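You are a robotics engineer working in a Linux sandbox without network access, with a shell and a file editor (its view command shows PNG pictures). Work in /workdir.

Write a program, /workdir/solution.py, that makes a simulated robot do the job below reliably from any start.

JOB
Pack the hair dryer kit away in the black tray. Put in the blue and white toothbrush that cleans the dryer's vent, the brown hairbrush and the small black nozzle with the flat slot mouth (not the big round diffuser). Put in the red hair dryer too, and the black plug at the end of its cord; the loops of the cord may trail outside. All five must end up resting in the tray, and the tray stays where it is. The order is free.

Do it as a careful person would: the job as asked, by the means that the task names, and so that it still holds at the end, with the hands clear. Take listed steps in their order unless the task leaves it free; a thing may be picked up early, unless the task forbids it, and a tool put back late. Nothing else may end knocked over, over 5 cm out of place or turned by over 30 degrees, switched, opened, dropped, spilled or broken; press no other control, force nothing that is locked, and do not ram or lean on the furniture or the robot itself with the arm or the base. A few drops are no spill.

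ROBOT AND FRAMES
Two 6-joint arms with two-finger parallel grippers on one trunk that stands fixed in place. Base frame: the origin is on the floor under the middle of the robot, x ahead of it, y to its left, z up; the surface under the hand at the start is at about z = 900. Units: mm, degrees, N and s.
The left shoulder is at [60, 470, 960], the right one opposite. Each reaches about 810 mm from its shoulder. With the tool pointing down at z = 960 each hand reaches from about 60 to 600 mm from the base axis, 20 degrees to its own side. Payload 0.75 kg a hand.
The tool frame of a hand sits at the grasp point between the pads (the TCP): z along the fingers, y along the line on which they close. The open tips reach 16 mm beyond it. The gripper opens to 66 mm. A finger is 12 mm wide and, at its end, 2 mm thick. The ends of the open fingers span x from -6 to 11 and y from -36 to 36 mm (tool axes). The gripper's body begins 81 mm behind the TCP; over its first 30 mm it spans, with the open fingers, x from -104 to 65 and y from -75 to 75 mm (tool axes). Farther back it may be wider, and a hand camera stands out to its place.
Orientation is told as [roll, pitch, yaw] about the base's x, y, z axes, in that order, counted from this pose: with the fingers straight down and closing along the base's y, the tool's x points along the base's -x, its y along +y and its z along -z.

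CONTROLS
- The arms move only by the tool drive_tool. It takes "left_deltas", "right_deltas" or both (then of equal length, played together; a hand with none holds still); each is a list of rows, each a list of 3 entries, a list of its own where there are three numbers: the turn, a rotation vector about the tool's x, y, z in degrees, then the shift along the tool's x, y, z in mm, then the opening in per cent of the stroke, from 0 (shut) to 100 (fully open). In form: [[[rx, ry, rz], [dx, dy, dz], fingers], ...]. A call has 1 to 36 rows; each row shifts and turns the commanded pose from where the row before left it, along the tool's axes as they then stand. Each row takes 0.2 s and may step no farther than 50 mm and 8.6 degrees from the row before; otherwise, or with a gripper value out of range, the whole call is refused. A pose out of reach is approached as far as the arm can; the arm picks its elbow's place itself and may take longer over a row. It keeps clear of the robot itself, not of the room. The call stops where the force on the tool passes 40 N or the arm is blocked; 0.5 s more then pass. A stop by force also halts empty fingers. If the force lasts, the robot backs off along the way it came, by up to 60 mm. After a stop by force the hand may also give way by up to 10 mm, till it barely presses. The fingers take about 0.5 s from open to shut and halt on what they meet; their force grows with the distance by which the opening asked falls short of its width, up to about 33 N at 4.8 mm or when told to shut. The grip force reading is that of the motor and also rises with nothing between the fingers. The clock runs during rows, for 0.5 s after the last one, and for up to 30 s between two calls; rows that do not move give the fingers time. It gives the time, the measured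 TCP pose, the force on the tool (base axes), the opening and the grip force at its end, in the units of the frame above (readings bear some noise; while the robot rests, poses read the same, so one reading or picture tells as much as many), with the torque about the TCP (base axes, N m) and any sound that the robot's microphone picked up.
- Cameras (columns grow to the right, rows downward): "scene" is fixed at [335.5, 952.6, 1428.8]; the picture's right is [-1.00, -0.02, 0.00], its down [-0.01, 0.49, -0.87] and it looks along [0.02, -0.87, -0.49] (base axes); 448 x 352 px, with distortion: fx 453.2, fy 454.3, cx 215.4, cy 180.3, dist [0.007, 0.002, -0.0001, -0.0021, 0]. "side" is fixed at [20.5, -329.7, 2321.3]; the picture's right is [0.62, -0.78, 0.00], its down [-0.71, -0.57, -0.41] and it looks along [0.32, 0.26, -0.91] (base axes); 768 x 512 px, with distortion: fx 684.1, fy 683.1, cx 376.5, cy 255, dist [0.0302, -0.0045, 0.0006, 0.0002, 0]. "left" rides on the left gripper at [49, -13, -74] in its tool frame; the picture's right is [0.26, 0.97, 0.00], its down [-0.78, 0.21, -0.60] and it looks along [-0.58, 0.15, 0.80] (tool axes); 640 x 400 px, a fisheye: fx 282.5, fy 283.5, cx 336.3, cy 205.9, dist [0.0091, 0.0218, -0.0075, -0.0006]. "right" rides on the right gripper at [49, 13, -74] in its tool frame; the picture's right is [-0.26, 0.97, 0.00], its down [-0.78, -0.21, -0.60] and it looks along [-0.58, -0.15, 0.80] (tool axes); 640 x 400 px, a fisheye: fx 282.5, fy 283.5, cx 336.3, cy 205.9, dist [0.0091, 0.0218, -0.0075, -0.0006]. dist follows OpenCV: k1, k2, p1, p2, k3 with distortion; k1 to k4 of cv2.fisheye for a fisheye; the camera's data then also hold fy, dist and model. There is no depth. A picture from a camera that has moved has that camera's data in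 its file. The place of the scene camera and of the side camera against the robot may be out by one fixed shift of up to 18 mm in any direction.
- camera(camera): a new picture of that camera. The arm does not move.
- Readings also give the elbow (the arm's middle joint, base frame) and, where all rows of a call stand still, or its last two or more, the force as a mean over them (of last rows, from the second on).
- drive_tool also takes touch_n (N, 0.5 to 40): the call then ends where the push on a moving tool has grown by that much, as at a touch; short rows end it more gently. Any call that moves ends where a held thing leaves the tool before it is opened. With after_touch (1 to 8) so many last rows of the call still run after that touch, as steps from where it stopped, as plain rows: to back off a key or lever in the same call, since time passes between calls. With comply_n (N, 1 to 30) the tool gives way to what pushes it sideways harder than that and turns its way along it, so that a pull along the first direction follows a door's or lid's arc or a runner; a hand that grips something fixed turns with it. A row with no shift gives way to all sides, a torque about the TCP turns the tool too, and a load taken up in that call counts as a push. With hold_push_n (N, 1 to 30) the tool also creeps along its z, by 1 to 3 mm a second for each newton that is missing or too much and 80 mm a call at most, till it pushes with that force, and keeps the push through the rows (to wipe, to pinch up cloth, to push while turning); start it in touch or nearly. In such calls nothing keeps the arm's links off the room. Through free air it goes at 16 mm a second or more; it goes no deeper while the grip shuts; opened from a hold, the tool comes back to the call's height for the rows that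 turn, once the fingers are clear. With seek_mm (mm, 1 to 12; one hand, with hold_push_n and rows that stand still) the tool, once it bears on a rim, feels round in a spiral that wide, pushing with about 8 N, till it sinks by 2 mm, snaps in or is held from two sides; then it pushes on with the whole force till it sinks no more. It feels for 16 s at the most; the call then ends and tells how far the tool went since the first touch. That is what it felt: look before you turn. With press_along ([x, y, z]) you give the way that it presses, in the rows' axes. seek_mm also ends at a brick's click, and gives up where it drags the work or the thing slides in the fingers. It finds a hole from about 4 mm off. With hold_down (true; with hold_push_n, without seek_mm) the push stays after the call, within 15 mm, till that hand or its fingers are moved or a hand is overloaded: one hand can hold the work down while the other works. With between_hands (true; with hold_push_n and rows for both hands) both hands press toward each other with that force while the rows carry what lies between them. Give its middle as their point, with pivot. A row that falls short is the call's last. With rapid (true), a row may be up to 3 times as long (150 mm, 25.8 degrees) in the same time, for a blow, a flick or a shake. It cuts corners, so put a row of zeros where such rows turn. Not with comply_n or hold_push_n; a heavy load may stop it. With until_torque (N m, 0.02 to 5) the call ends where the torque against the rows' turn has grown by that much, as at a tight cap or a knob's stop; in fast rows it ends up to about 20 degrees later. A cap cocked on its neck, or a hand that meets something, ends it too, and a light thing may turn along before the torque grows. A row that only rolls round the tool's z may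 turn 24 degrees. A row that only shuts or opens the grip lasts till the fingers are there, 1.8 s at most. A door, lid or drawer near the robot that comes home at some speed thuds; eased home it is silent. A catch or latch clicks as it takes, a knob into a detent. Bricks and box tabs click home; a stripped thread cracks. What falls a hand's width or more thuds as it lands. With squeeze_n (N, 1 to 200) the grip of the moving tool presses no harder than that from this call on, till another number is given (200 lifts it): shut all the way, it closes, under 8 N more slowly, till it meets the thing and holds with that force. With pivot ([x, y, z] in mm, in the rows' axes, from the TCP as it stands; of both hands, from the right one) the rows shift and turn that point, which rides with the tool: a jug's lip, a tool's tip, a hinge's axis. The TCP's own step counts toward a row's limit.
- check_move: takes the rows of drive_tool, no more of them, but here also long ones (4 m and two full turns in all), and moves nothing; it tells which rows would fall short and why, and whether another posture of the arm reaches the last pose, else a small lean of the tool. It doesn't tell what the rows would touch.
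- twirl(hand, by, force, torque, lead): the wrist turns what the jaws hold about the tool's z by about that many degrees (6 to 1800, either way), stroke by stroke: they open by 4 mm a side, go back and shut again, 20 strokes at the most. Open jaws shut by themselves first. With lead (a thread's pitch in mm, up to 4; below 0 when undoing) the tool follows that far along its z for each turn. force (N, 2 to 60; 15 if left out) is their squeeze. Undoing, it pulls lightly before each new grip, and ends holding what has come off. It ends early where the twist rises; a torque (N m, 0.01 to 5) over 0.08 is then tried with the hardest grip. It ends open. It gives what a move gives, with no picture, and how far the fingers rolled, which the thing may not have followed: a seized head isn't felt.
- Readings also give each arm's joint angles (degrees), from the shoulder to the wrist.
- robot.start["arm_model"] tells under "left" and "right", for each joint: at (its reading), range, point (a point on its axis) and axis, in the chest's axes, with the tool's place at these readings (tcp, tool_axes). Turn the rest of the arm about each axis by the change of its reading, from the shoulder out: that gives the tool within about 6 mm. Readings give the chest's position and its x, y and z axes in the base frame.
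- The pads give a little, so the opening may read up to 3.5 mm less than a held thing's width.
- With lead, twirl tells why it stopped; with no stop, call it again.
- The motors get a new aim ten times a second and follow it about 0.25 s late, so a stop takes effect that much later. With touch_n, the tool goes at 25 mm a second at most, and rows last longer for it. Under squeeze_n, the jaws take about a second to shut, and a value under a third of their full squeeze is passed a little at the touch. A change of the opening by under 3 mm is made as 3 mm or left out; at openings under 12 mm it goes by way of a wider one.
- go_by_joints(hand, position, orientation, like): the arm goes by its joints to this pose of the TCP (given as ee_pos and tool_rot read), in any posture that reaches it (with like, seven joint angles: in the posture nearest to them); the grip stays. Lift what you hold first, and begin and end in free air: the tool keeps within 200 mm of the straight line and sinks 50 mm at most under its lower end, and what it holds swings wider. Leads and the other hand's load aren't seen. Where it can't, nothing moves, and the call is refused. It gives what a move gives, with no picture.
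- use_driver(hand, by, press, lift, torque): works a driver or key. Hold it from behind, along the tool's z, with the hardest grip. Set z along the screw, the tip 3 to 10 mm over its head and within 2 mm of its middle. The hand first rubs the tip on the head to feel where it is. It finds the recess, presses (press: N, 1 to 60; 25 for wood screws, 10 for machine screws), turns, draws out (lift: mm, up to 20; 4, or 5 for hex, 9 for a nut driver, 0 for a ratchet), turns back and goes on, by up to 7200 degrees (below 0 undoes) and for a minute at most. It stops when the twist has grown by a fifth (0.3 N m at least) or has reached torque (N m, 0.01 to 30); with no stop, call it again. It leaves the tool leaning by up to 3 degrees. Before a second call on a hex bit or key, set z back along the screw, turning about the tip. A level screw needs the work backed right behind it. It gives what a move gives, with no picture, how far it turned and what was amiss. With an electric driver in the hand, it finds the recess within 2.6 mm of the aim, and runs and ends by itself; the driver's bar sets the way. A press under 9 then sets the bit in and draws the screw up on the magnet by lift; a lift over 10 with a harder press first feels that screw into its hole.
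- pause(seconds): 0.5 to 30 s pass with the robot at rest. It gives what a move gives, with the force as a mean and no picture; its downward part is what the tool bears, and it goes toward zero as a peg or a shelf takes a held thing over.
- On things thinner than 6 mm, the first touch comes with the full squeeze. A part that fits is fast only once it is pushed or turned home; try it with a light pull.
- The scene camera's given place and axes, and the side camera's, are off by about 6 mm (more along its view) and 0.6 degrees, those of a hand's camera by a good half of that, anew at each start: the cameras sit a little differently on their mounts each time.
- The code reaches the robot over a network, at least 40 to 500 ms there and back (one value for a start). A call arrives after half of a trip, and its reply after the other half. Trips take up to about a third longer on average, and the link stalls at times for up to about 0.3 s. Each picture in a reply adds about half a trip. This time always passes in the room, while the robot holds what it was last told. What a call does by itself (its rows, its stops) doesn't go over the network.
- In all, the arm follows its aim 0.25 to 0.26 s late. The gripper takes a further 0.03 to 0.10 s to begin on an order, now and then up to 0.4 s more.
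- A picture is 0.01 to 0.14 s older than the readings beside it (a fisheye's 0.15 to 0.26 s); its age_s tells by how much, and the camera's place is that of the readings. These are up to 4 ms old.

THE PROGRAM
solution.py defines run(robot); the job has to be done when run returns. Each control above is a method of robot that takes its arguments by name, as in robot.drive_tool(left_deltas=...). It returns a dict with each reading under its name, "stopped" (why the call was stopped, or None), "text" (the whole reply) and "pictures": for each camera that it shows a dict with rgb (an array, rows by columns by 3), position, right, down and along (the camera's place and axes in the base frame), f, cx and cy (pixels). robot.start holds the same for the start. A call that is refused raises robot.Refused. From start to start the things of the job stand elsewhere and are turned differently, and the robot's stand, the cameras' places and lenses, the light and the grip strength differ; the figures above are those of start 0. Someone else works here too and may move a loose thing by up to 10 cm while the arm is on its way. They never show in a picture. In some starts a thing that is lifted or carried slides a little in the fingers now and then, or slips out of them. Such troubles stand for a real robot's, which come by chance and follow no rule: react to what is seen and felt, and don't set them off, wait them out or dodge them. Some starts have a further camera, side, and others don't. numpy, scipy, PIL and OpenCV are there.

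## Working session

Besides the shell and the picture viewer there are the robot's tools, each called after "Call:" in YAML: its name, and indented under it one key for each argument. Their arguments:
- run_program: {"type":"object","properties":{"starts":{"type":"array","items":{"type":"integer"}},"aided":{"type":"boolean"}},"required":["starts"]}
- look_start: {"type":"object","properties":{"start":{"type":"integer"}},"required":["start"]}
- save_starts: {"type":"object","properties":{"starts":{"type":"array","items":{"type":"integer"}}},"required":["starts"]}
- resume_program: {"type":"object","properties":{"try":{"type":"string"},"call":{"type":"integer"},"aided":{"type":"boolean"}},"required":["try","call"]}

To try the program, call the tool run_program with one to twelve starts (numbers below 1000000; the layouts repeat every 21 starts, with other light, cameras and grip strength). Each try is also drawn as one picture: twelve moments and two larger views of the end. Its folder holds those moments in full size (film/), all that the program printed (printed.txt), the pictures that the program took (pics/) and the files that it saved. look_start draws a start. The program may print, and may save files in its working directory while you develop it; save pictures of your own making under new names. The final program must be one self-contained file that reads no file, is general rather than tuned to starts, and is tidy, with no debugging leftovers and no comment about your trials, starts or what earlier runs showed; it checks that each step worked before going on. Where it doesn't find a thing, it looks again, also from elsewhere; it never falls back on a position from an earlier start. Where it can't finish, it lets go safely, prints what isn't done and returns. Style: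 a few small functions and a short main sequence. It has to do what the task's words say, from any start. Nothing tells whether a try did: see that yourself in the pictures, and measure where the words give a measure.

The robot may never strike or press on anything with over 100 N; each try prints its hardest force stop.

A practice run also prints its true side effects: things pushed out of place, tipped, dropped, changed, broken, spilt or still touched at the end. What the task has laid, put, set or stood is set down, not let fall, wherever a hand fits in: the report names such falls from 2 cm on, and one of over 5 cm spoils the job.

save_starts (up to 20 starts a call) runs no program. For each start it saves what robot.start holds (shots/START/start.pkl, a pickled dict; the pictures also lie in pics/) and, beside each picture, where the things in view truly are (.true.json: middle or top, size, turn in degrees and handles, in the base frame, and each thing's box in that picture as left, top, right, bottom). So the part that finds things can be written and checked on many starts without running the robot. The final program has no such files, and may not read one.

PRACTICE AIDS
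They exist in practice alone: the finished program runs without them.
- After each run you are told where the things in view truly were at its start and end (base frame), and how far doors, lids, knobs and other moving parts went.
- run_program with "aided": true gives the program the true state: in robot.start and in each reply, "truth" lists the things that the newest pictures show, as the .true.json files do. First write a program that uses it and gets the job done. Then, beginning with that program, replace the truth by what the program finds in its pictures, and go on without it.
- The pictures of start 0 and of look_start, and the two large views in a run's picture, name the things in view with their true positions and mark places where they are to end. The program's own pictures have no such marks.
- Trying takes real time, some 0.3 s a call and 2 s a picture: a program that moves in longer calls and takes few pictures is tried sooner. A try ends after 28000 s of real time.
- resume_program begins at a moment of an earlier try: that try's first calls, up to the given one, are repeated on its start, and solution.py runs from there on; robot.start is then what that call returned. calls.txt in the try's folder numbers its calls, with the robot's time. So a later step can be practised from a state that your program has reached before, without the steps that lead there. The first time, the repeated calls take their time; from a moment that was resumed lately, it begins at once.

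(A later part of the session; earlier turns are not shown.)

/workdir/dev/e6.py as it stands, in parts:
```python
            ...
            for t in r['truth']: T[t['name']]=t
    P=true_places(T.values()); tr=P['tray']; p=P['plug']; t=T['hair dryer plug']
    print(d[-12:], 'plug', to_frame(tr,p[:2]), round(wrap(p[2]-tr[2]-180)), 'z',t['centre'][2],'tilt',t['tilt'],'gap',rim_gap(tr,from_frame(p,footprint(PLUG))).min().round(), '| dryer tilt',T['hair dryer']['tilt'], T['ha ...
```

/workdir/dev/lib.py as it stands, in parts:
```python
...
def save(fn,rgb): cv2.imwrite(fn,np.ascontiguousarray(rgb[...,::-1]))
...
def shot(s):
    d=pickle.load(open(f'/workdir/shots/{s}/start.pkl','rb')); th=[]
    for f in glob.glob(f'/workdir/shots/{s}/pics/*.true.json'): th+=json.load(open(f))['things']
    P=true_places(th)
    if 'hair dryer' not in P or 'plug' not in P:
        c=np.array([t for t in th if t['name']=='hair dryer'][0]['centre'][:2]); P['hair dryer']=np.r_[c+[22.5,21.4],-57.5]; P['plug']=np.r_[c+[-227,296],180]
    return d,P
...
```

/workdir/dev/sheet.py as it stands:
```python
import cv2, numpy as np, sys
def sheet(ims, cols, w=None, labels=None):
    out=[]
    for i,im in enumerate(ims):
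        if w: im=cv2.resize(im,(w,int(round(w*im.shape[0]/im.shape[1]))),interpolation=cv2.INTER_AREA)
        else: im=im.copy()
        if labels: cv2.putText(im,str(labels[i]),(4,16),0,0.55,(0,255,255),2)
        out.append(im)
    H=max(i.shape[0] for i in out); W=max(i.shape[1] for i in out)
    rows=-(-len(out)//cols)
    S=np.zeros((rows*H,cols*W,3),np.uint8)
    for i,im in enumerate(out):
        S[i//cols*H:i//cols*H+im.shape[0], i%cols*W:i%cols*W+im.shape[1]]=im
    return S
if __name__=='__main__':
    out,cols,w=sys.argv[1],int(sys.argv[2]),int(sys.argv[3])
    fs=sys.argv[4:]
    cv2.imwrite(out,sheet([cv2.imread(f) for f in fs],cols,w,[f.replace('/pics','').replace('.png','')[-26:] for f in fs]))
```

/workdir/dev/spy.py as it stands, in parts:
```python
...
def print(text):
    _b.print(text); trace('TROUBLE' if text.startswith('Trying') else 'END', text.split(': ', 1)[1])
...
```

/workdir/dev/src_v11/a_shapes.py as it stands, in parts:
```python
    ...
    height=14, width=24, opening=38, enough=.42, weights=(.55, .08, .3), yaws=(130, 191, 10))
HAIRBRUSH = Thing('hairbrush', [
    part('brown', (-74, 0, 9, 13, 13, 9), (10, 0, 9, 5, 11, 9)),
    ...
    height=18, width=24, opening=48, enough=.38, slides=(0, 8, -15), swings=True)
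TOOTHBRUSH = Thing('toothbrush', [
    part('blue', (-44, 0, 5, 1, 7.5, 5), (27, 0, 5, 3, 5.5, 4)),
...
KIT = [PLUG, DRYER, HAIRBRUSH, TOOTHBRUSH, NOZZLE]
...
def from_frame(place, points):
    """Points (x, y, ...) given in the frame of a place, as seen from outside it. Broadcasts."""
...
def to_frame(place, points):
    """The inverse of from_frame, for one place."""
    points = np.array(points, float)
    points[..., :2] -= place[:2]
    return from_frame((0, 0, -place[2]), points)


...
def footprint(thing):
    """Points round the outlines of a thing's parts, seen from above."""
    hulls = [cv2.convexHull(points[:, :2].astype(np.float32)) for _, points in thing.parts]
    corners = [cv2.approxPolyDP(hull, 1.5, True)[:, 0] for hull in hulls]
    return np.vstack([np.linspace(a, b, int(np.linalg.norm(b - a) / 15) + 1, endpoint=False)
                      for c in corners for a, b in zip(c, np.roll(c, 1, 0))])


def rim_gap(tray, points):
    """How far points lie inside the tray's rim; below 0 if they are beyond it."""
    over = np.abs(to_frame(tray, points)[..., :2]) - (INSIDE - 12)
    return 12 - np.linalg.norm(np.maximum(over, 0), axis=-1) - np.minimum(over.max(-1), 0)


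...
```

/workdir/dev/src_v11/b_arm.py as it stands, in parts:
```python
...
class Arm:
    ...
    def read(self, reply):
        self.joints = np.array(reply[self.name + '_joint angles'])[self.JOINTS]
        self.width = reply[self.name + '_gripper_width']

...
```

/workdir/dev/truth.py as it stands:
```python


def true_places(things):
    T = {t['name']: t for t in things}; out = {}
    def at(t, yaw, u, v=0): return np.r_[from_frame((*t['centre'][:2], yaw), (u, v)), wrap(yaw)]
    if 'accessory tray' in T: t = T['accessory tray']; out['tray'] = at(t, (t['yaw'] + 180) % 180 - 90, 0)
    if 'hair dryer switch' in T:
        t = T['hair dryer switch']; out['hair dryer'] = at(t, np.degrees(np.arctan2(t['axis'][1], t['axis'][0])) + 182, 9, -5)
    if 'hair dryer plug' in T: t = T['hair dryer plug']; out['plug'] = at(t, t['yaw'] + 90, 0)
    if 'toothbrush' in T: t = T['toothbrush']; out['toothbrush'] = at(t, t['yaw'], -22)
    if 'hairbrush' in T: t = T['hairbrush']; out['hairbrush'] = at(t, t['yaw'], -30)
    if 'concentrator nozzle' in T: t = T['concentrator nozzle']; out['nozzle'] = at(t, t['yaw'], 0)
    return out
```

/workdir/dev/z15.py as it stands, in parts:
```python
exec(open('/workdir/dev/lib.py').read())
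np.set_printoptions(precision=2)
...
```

View /workdir/v/a.png

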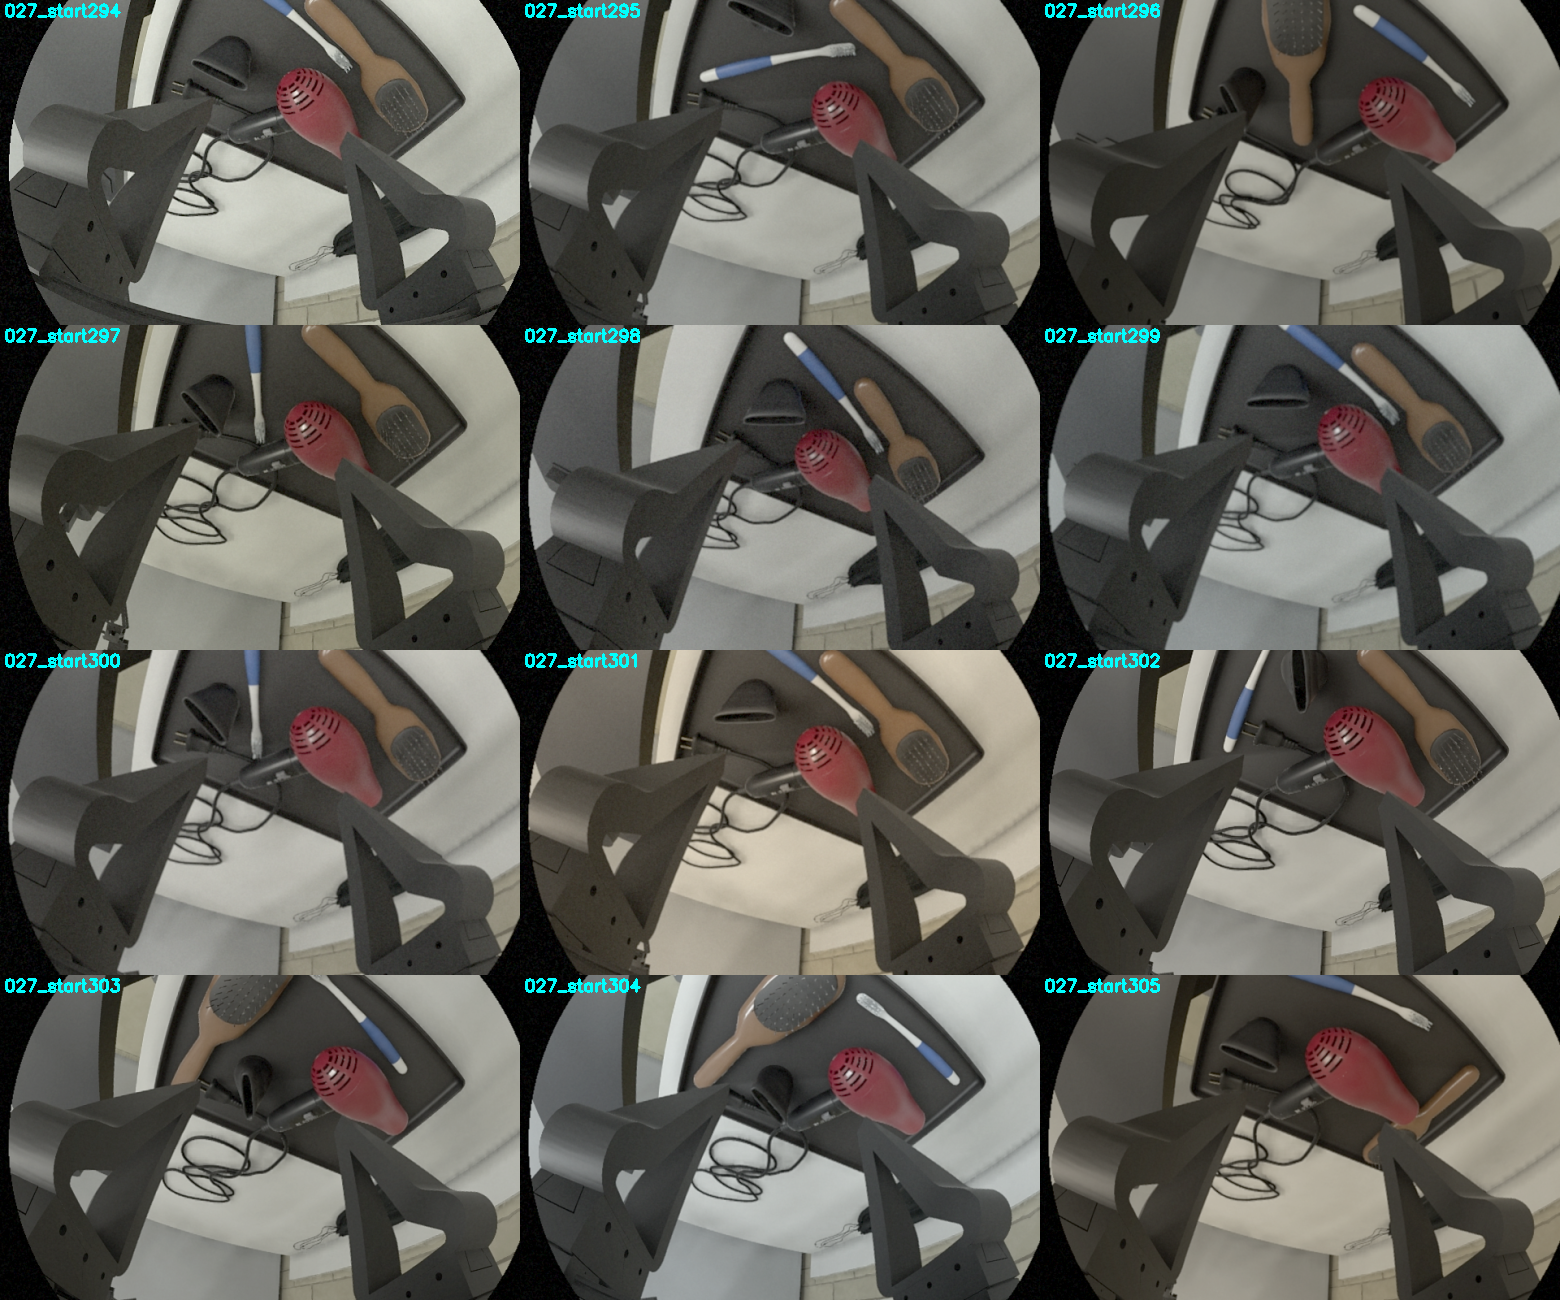

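```bash
cd /workdir; export OMP_NUM_THREADS=1; cat > dev/z16.py <<'E'
exec(open('/workdir/dev/lib.py').read())
# start: tray start, tray end, toothbrush, hairbrush, nozzle, plug, dryer (x, y, turned)
D={294:((470,130,-90),(469,126,-89),(391,193,-9),(513,196,-10),(361,114,-1),(342,47,96),(481,67,-111)),
295:((470,80,-90),(470,80,-90),(388,86,41),(524,162,-9),(359,140,-1),(341,-1,101),(504,23,-112)),
296:((470,30,-90),(474,31,-90),(512,122,0),(399,38,120),(354,-19,-50),(343,-83,88),(541,5,-97)),
297:((470,30,-90),(470,30,-90),(383,49,-60),(515,100,-11),(350,1,149),(342,-63,105),(494,-28,-110)),
298:((567,79,-89),(567,77,-89),(510,138,-19),(624,131,-18),(436,73,-149),(435,10,85),(552,12,-111)),
299:((520,80,-90),(520,80,-90),(456,143,-10),(571,153,-9),(414,93,30),(396,-4,95),(524,27,-112)),
300:((520,130,-90),(521,130,-90),(425,157,-60),(579,211,-9),(399,118,152),(397,58,97),(539,90,-110)),
301:((470,30,-90),(470,30,-90),(404,94,-11),(513,104,-10),(359,40,29),(325,-48,100),(477,-31,-114)),
302:((520,130,-90),(518,130,-90),(380,138,90),(575,212,-10),(425,185,121),(426,94,92),(533,95,-107)),
303:((520,80,-90),(520,80,-90),(522,176,170),(388,85,80),(454,46,-61),(426,-2,85),(569,60,-99)),
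304:((520,80,-90),(520,77,-90),(575,176,180),(403,85,70),(458,27,152),(418,-24,94),(564,51,-99)),
305:((447,137,91),(447,137,91),(391,223,11),(580,130,-89),(332,123,2),(323,49,102),(451,102,-101))}
P=shot(0)[1]; rel=to_frame(np.array([600,-336,130.]),P['hair dryer'][:2]); dy=P['hair dryer'][2]-130
for s,(t0,t1,*th) in D.items():
    names=['toothbrush','hairbrush','concentrator nozzle','hair dryer plug']
    T=true_places([dict(name='accessory tray',centre=t1,yaw=t1[2])]+[dict(name=n,centre=p,yaw=p[2]) for n,p in zip(names,th)])
    T['hair dryer']=np.r_[from_frame(th[4],rel),th[4][2]+dy]
    print(s,'tray moved %.0f'%np.linalg.norm(np.subtract(t0,t1)[:2]),{t.name:round(float(rim_gap(T['tray'],from_frame(T[t.name],footprint(t))).min())) for t in KIT})
E
python dev/z16.py; grep -n -i -B3 -A6 "left the tool" runs/027_start300/calls.txt | cut -c1-220; head -n 5 runs/027_start302/calls.txt | cut -c1-200; for s in 302 305 301; do echo $s; ls runs/027_start$s/pics/*.png | wc -l; done
```

```text
294 tray moved 4 {'plug': 10, 'hair dryer': 3, 'hairbrush': 16, 'toothbrush': 6, 'nozzle': 34}
295 tray moved 0 {'plug': 9, 'hair dryer': 5, 'hairbrush': 6, 'toothbrush': 20, 'nozzle': 31}
296 tray moved 4 {'plug': -5, 'hair dryer': 15, 'hairbrush': 14, 'toothbrush': 26, 'nozzle': 31}
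297 tray moved 0 {'plug': 11, 'hair dryer': 1, 'hairbrush': 16, 'toothbrush': 24, 'nozzle': 26}
298 tray moved 2 {'plug': 5, 'hair dryer': -3, 'hairbrush': 6, 'toothbrush': 27, 'nozzle': 15}
299 tray moved 0 {'plug': 15, 'hair dryer': 9, 'hairbrush': 9, 'toothbrush': 19, 'nozzle': 40}
300 tray moved 1 {'plug': 14, 'hair dryer': 19, 'hairbrush': 2, 'toothbrush': 16, 'nozzle': 24}
301 tray moved 0 {'plug': -7, 'hair dryer': 3, 'hairbrush': 18, 'toothbrush': 17, 'nozzle': 35}
302 tray moved 2 {'plug': 47, 'hair dryer': 21, 'hairbrush': 4, 'toothbrush': 23, 'nozzle': 41}
303 tray moved 0 {'plug': 28, 'hair dryer': 27, 'hairbrush': 6, 'toothbrush': 8, 'nozzle': 62}
304 tray moved 3 {'plug': 6, 'hair dryer': 21, 'hairbrush': 7, 'toothbrush': 18, 'nozzle': 51}
305 tray moved 0 {'plug': 13, 'hair dryer': 15, 'hairbrush': 0, 'toothbrush': 17, 'nozzle': 27}
1 4.6 s drive_tool
2 9.2 s drive_tool
3 10.6 s pause
4 11.1 s camera
5 13.8 s drive_tool
302
129
305
130
301
107
```

View /workdir/runs/027_start300/film.png

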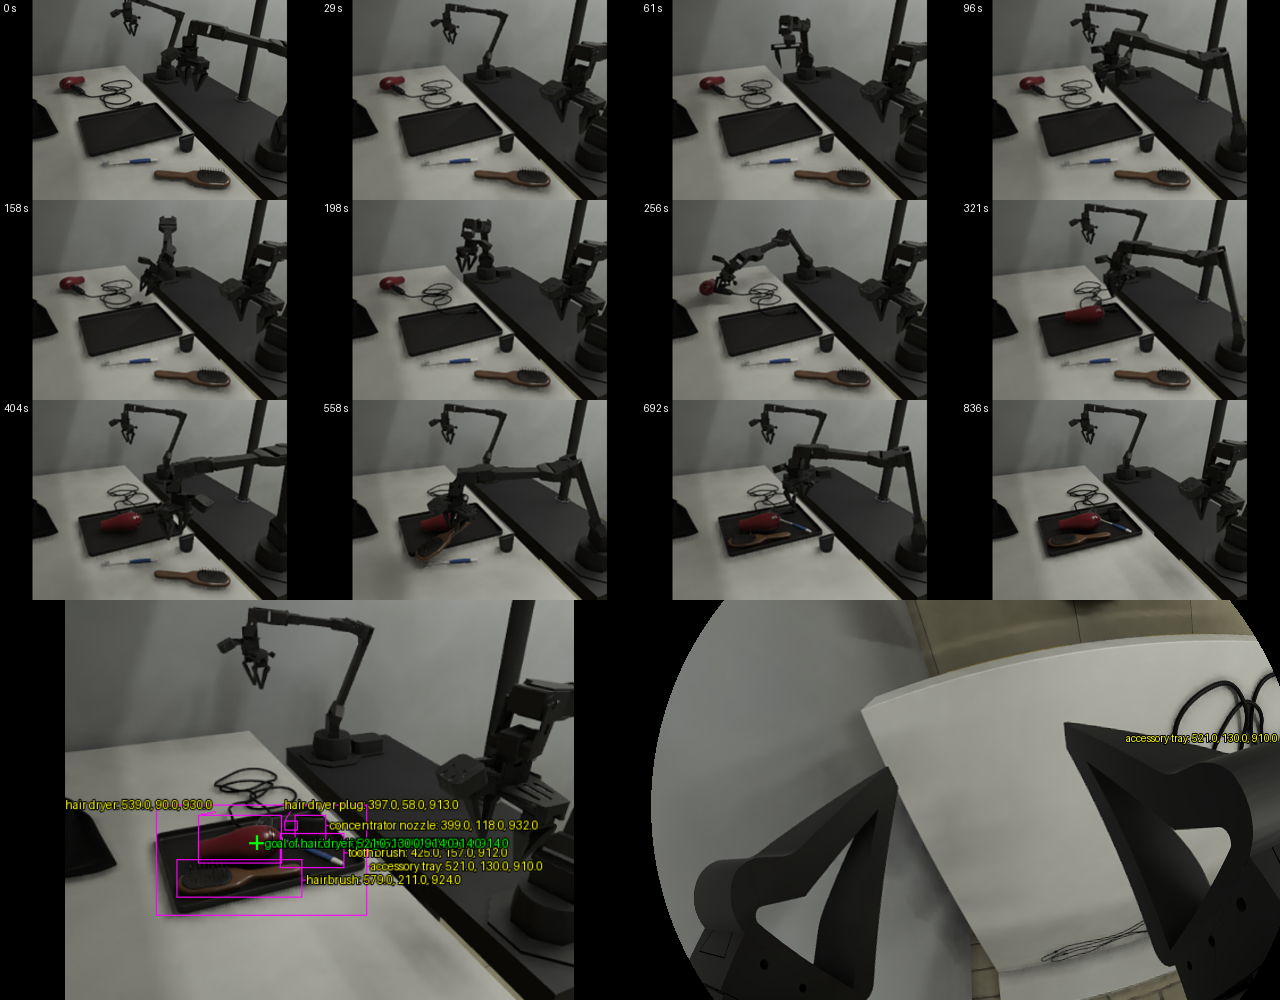

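```bash
cd /workdir; export OMP_NUM_THREADS=1; cat > dev/z17.py <<'E'
from lib import *
d,a,b,st=sys.argv[1],*map(int,sys.argv[2:5])
fs=sorted(glob.glob(f'/workdir/runs/{d}/pics/*.png'),key=lambda f:int(f.split('/')[-1].split('_')[0]))
fs=fs[a:b:st]
save(sys.argv[5],sheet([np.uint8(255*(cv2.imread(f)[...,::-1]/255.)**.7) for f in fs],6,260,[f.split('/')[-1][:-4] for f in fs]))
E
cd dev; python z17.py 027_start300 48 90 1 /workdir/v/a.png; python z17.py 027_start302 24 130 2 /workdir/v/b.png; python z17.py 027_start305 24 130 2 /workdir/v/c.png
```

```text
(no output)
```

View /workdir/v/a.png

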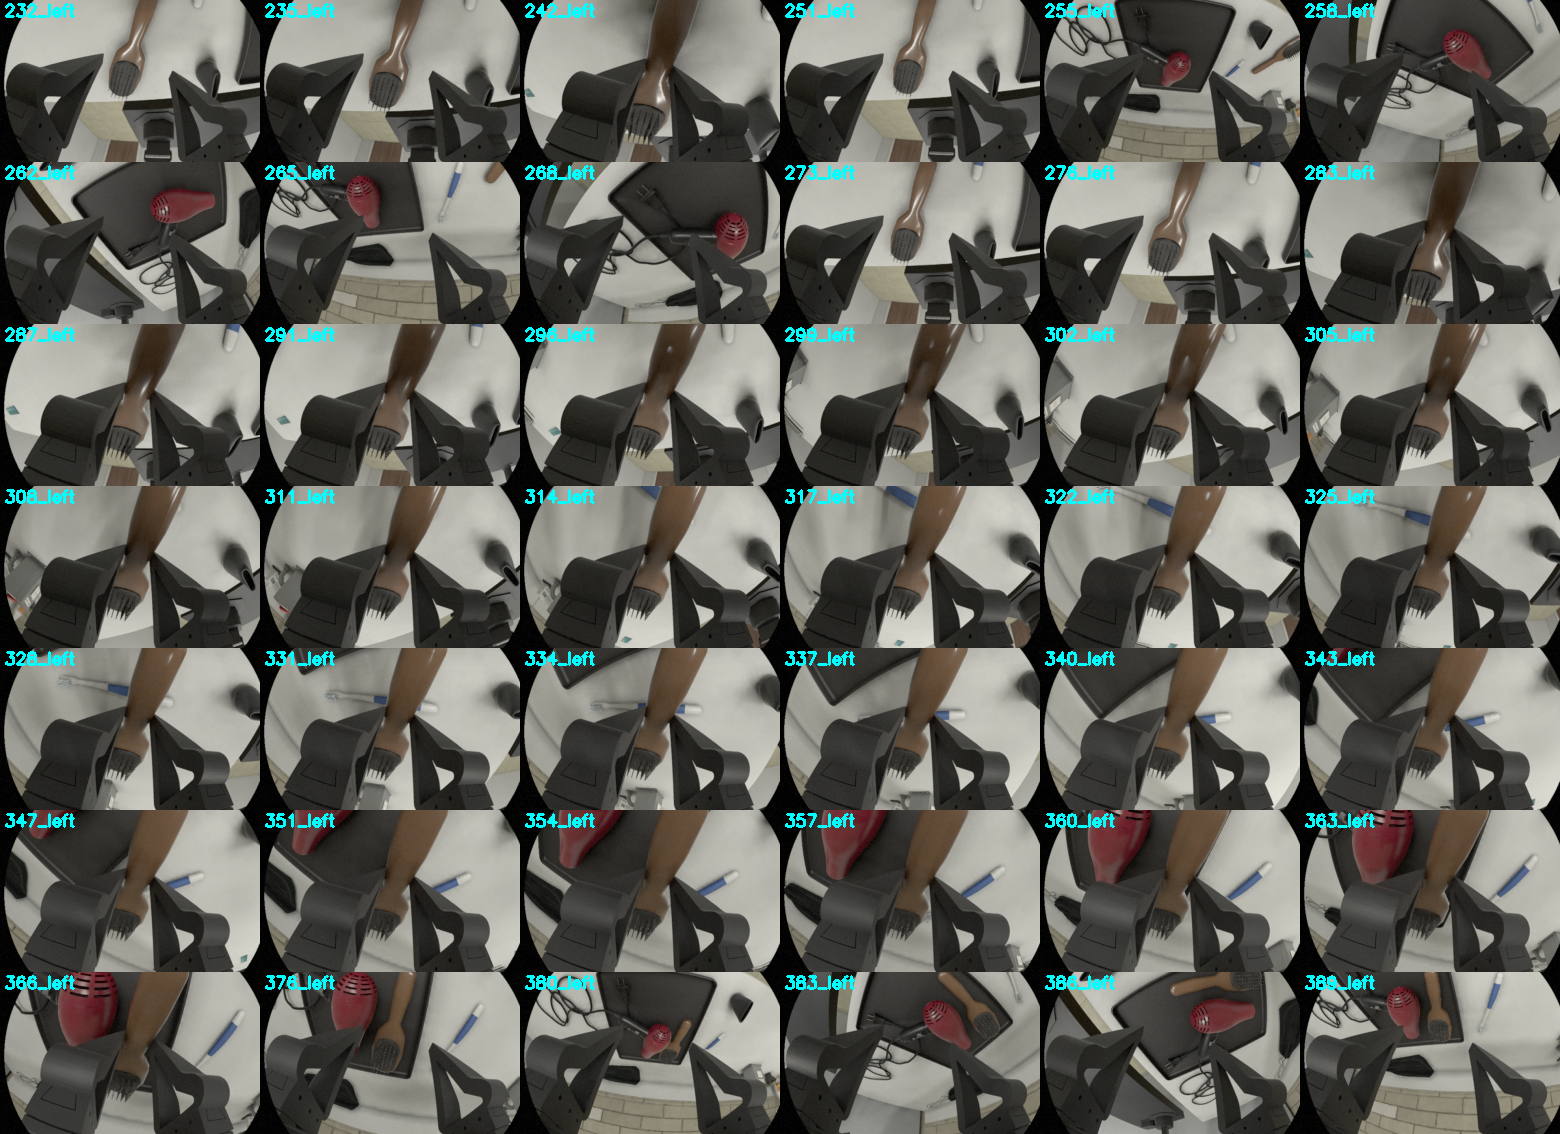

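View /workdir/v/b.png

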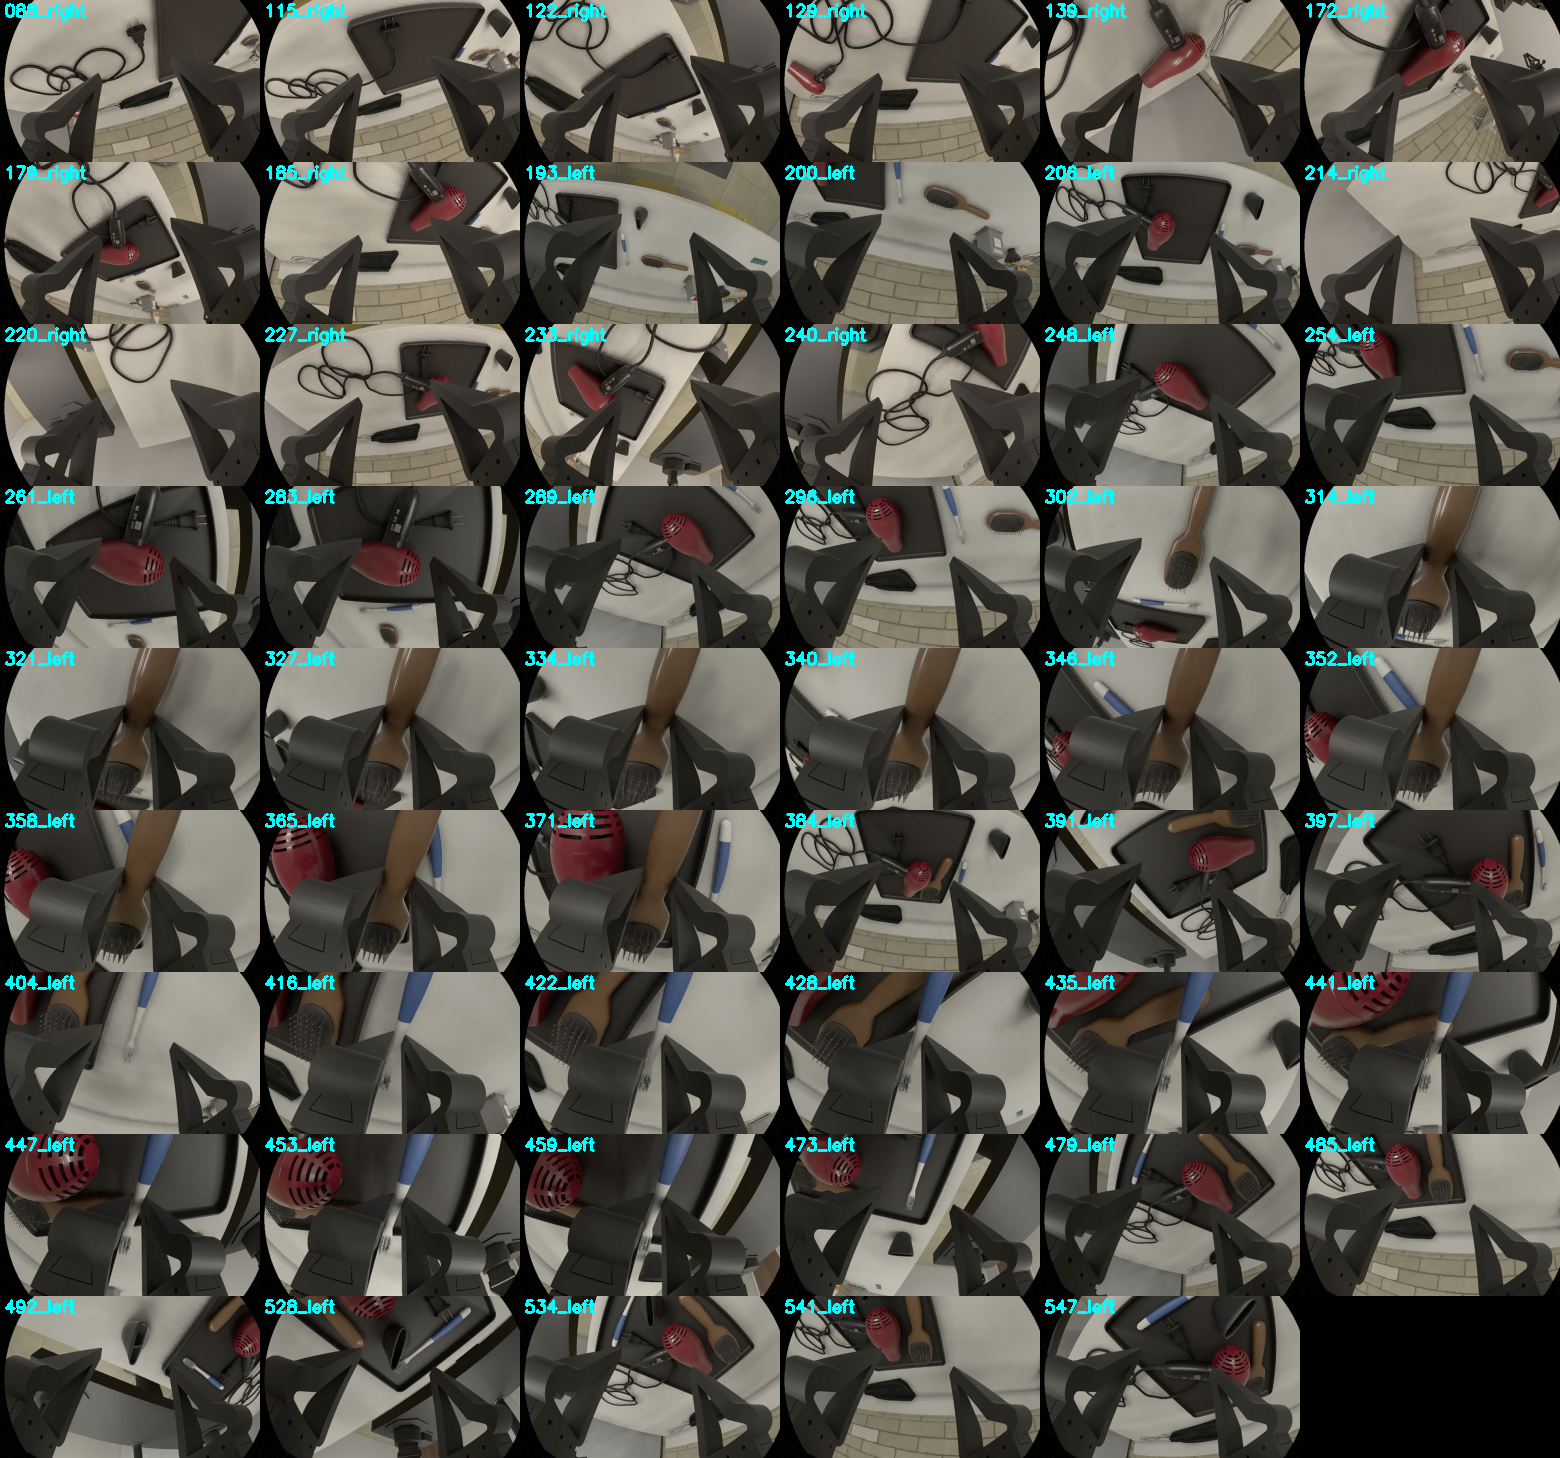

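View /workdir/v/c.png

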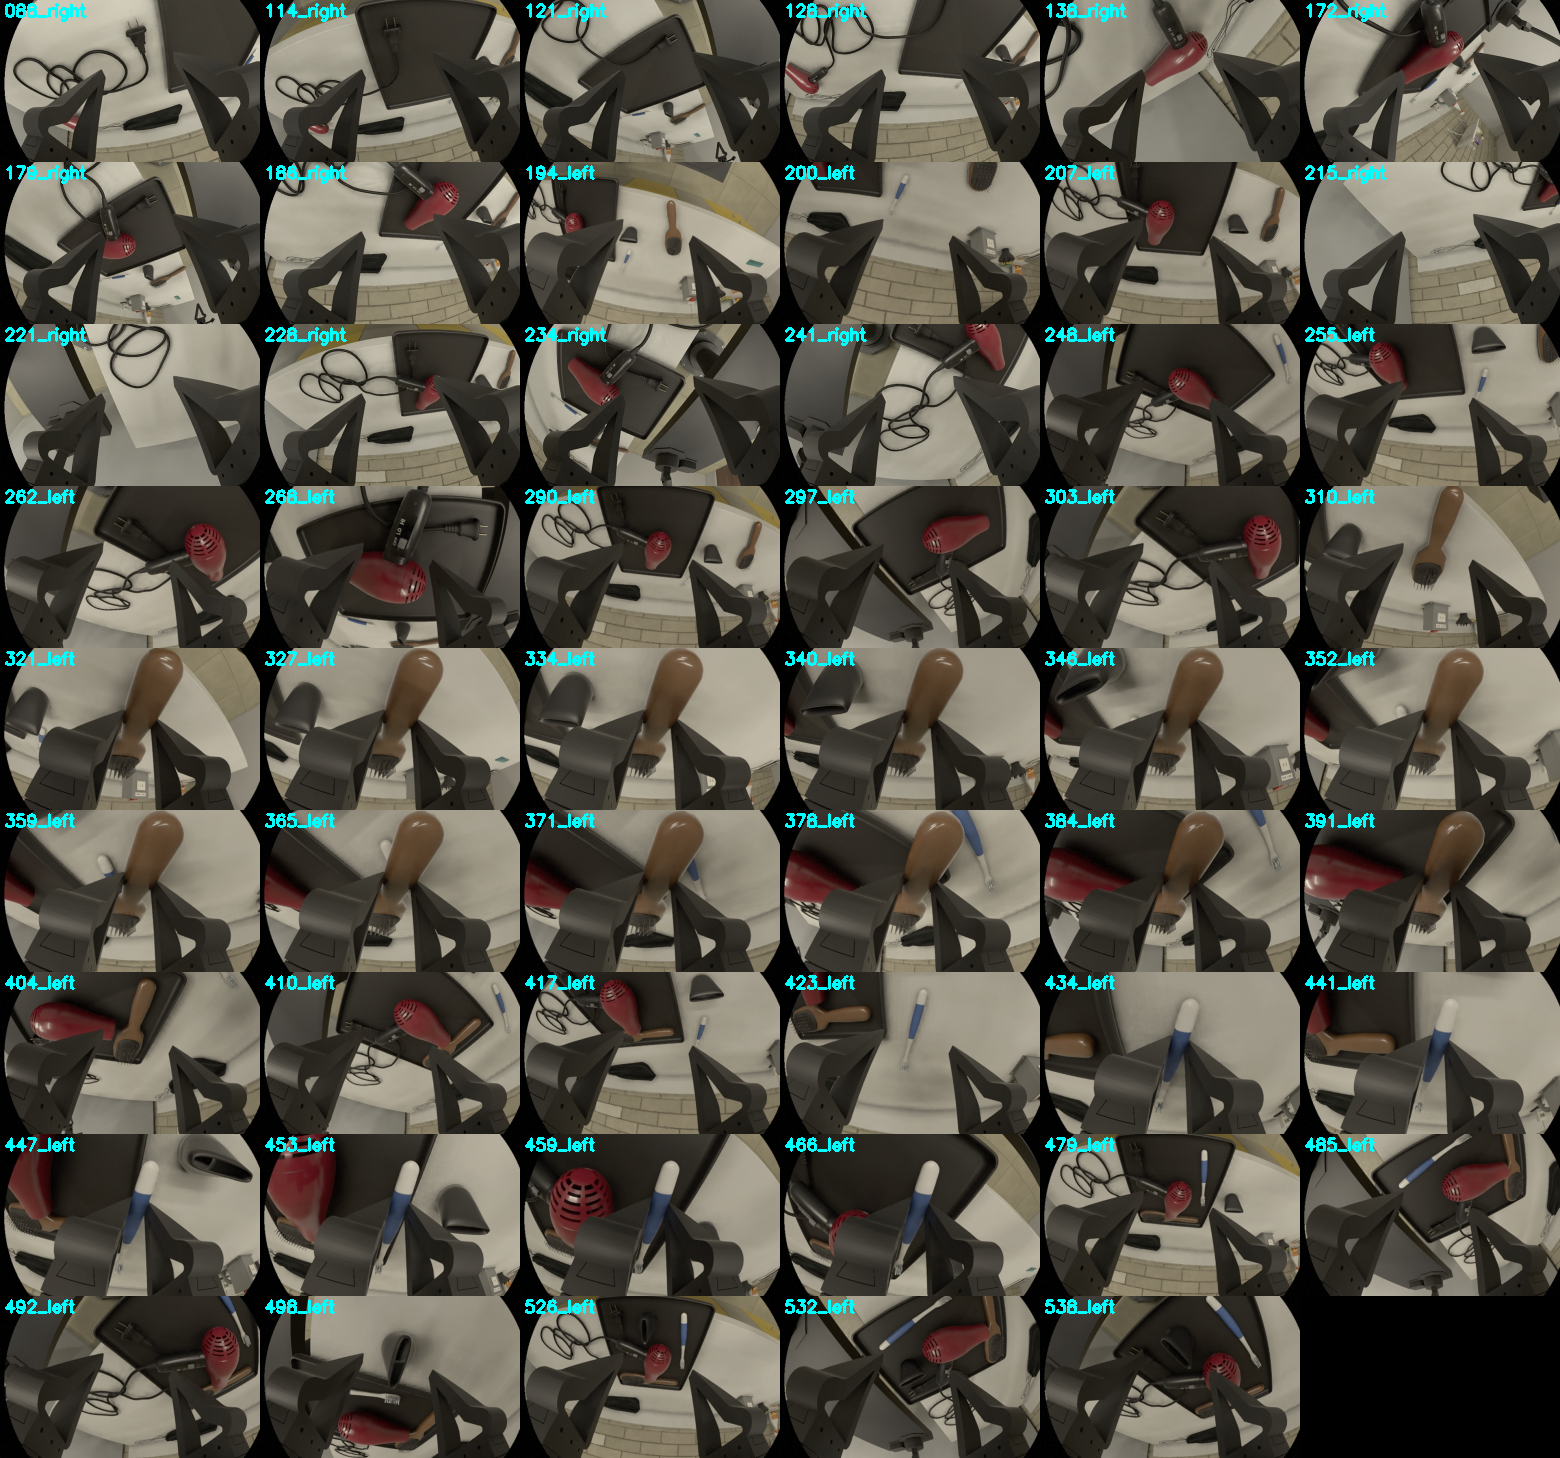

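```bash
cd /workdir; grep -c "^survey" runs/02[56]_*/trace.txt | grep -v ":1$"; md5sum solution.py
```

```text
runs/025_start246/trace.txt:3
runs/026_start281/trace.txt:2
runs/026_start289/trace.txt:2
866e386f834481addf16951bd55c2700  solution.py
```

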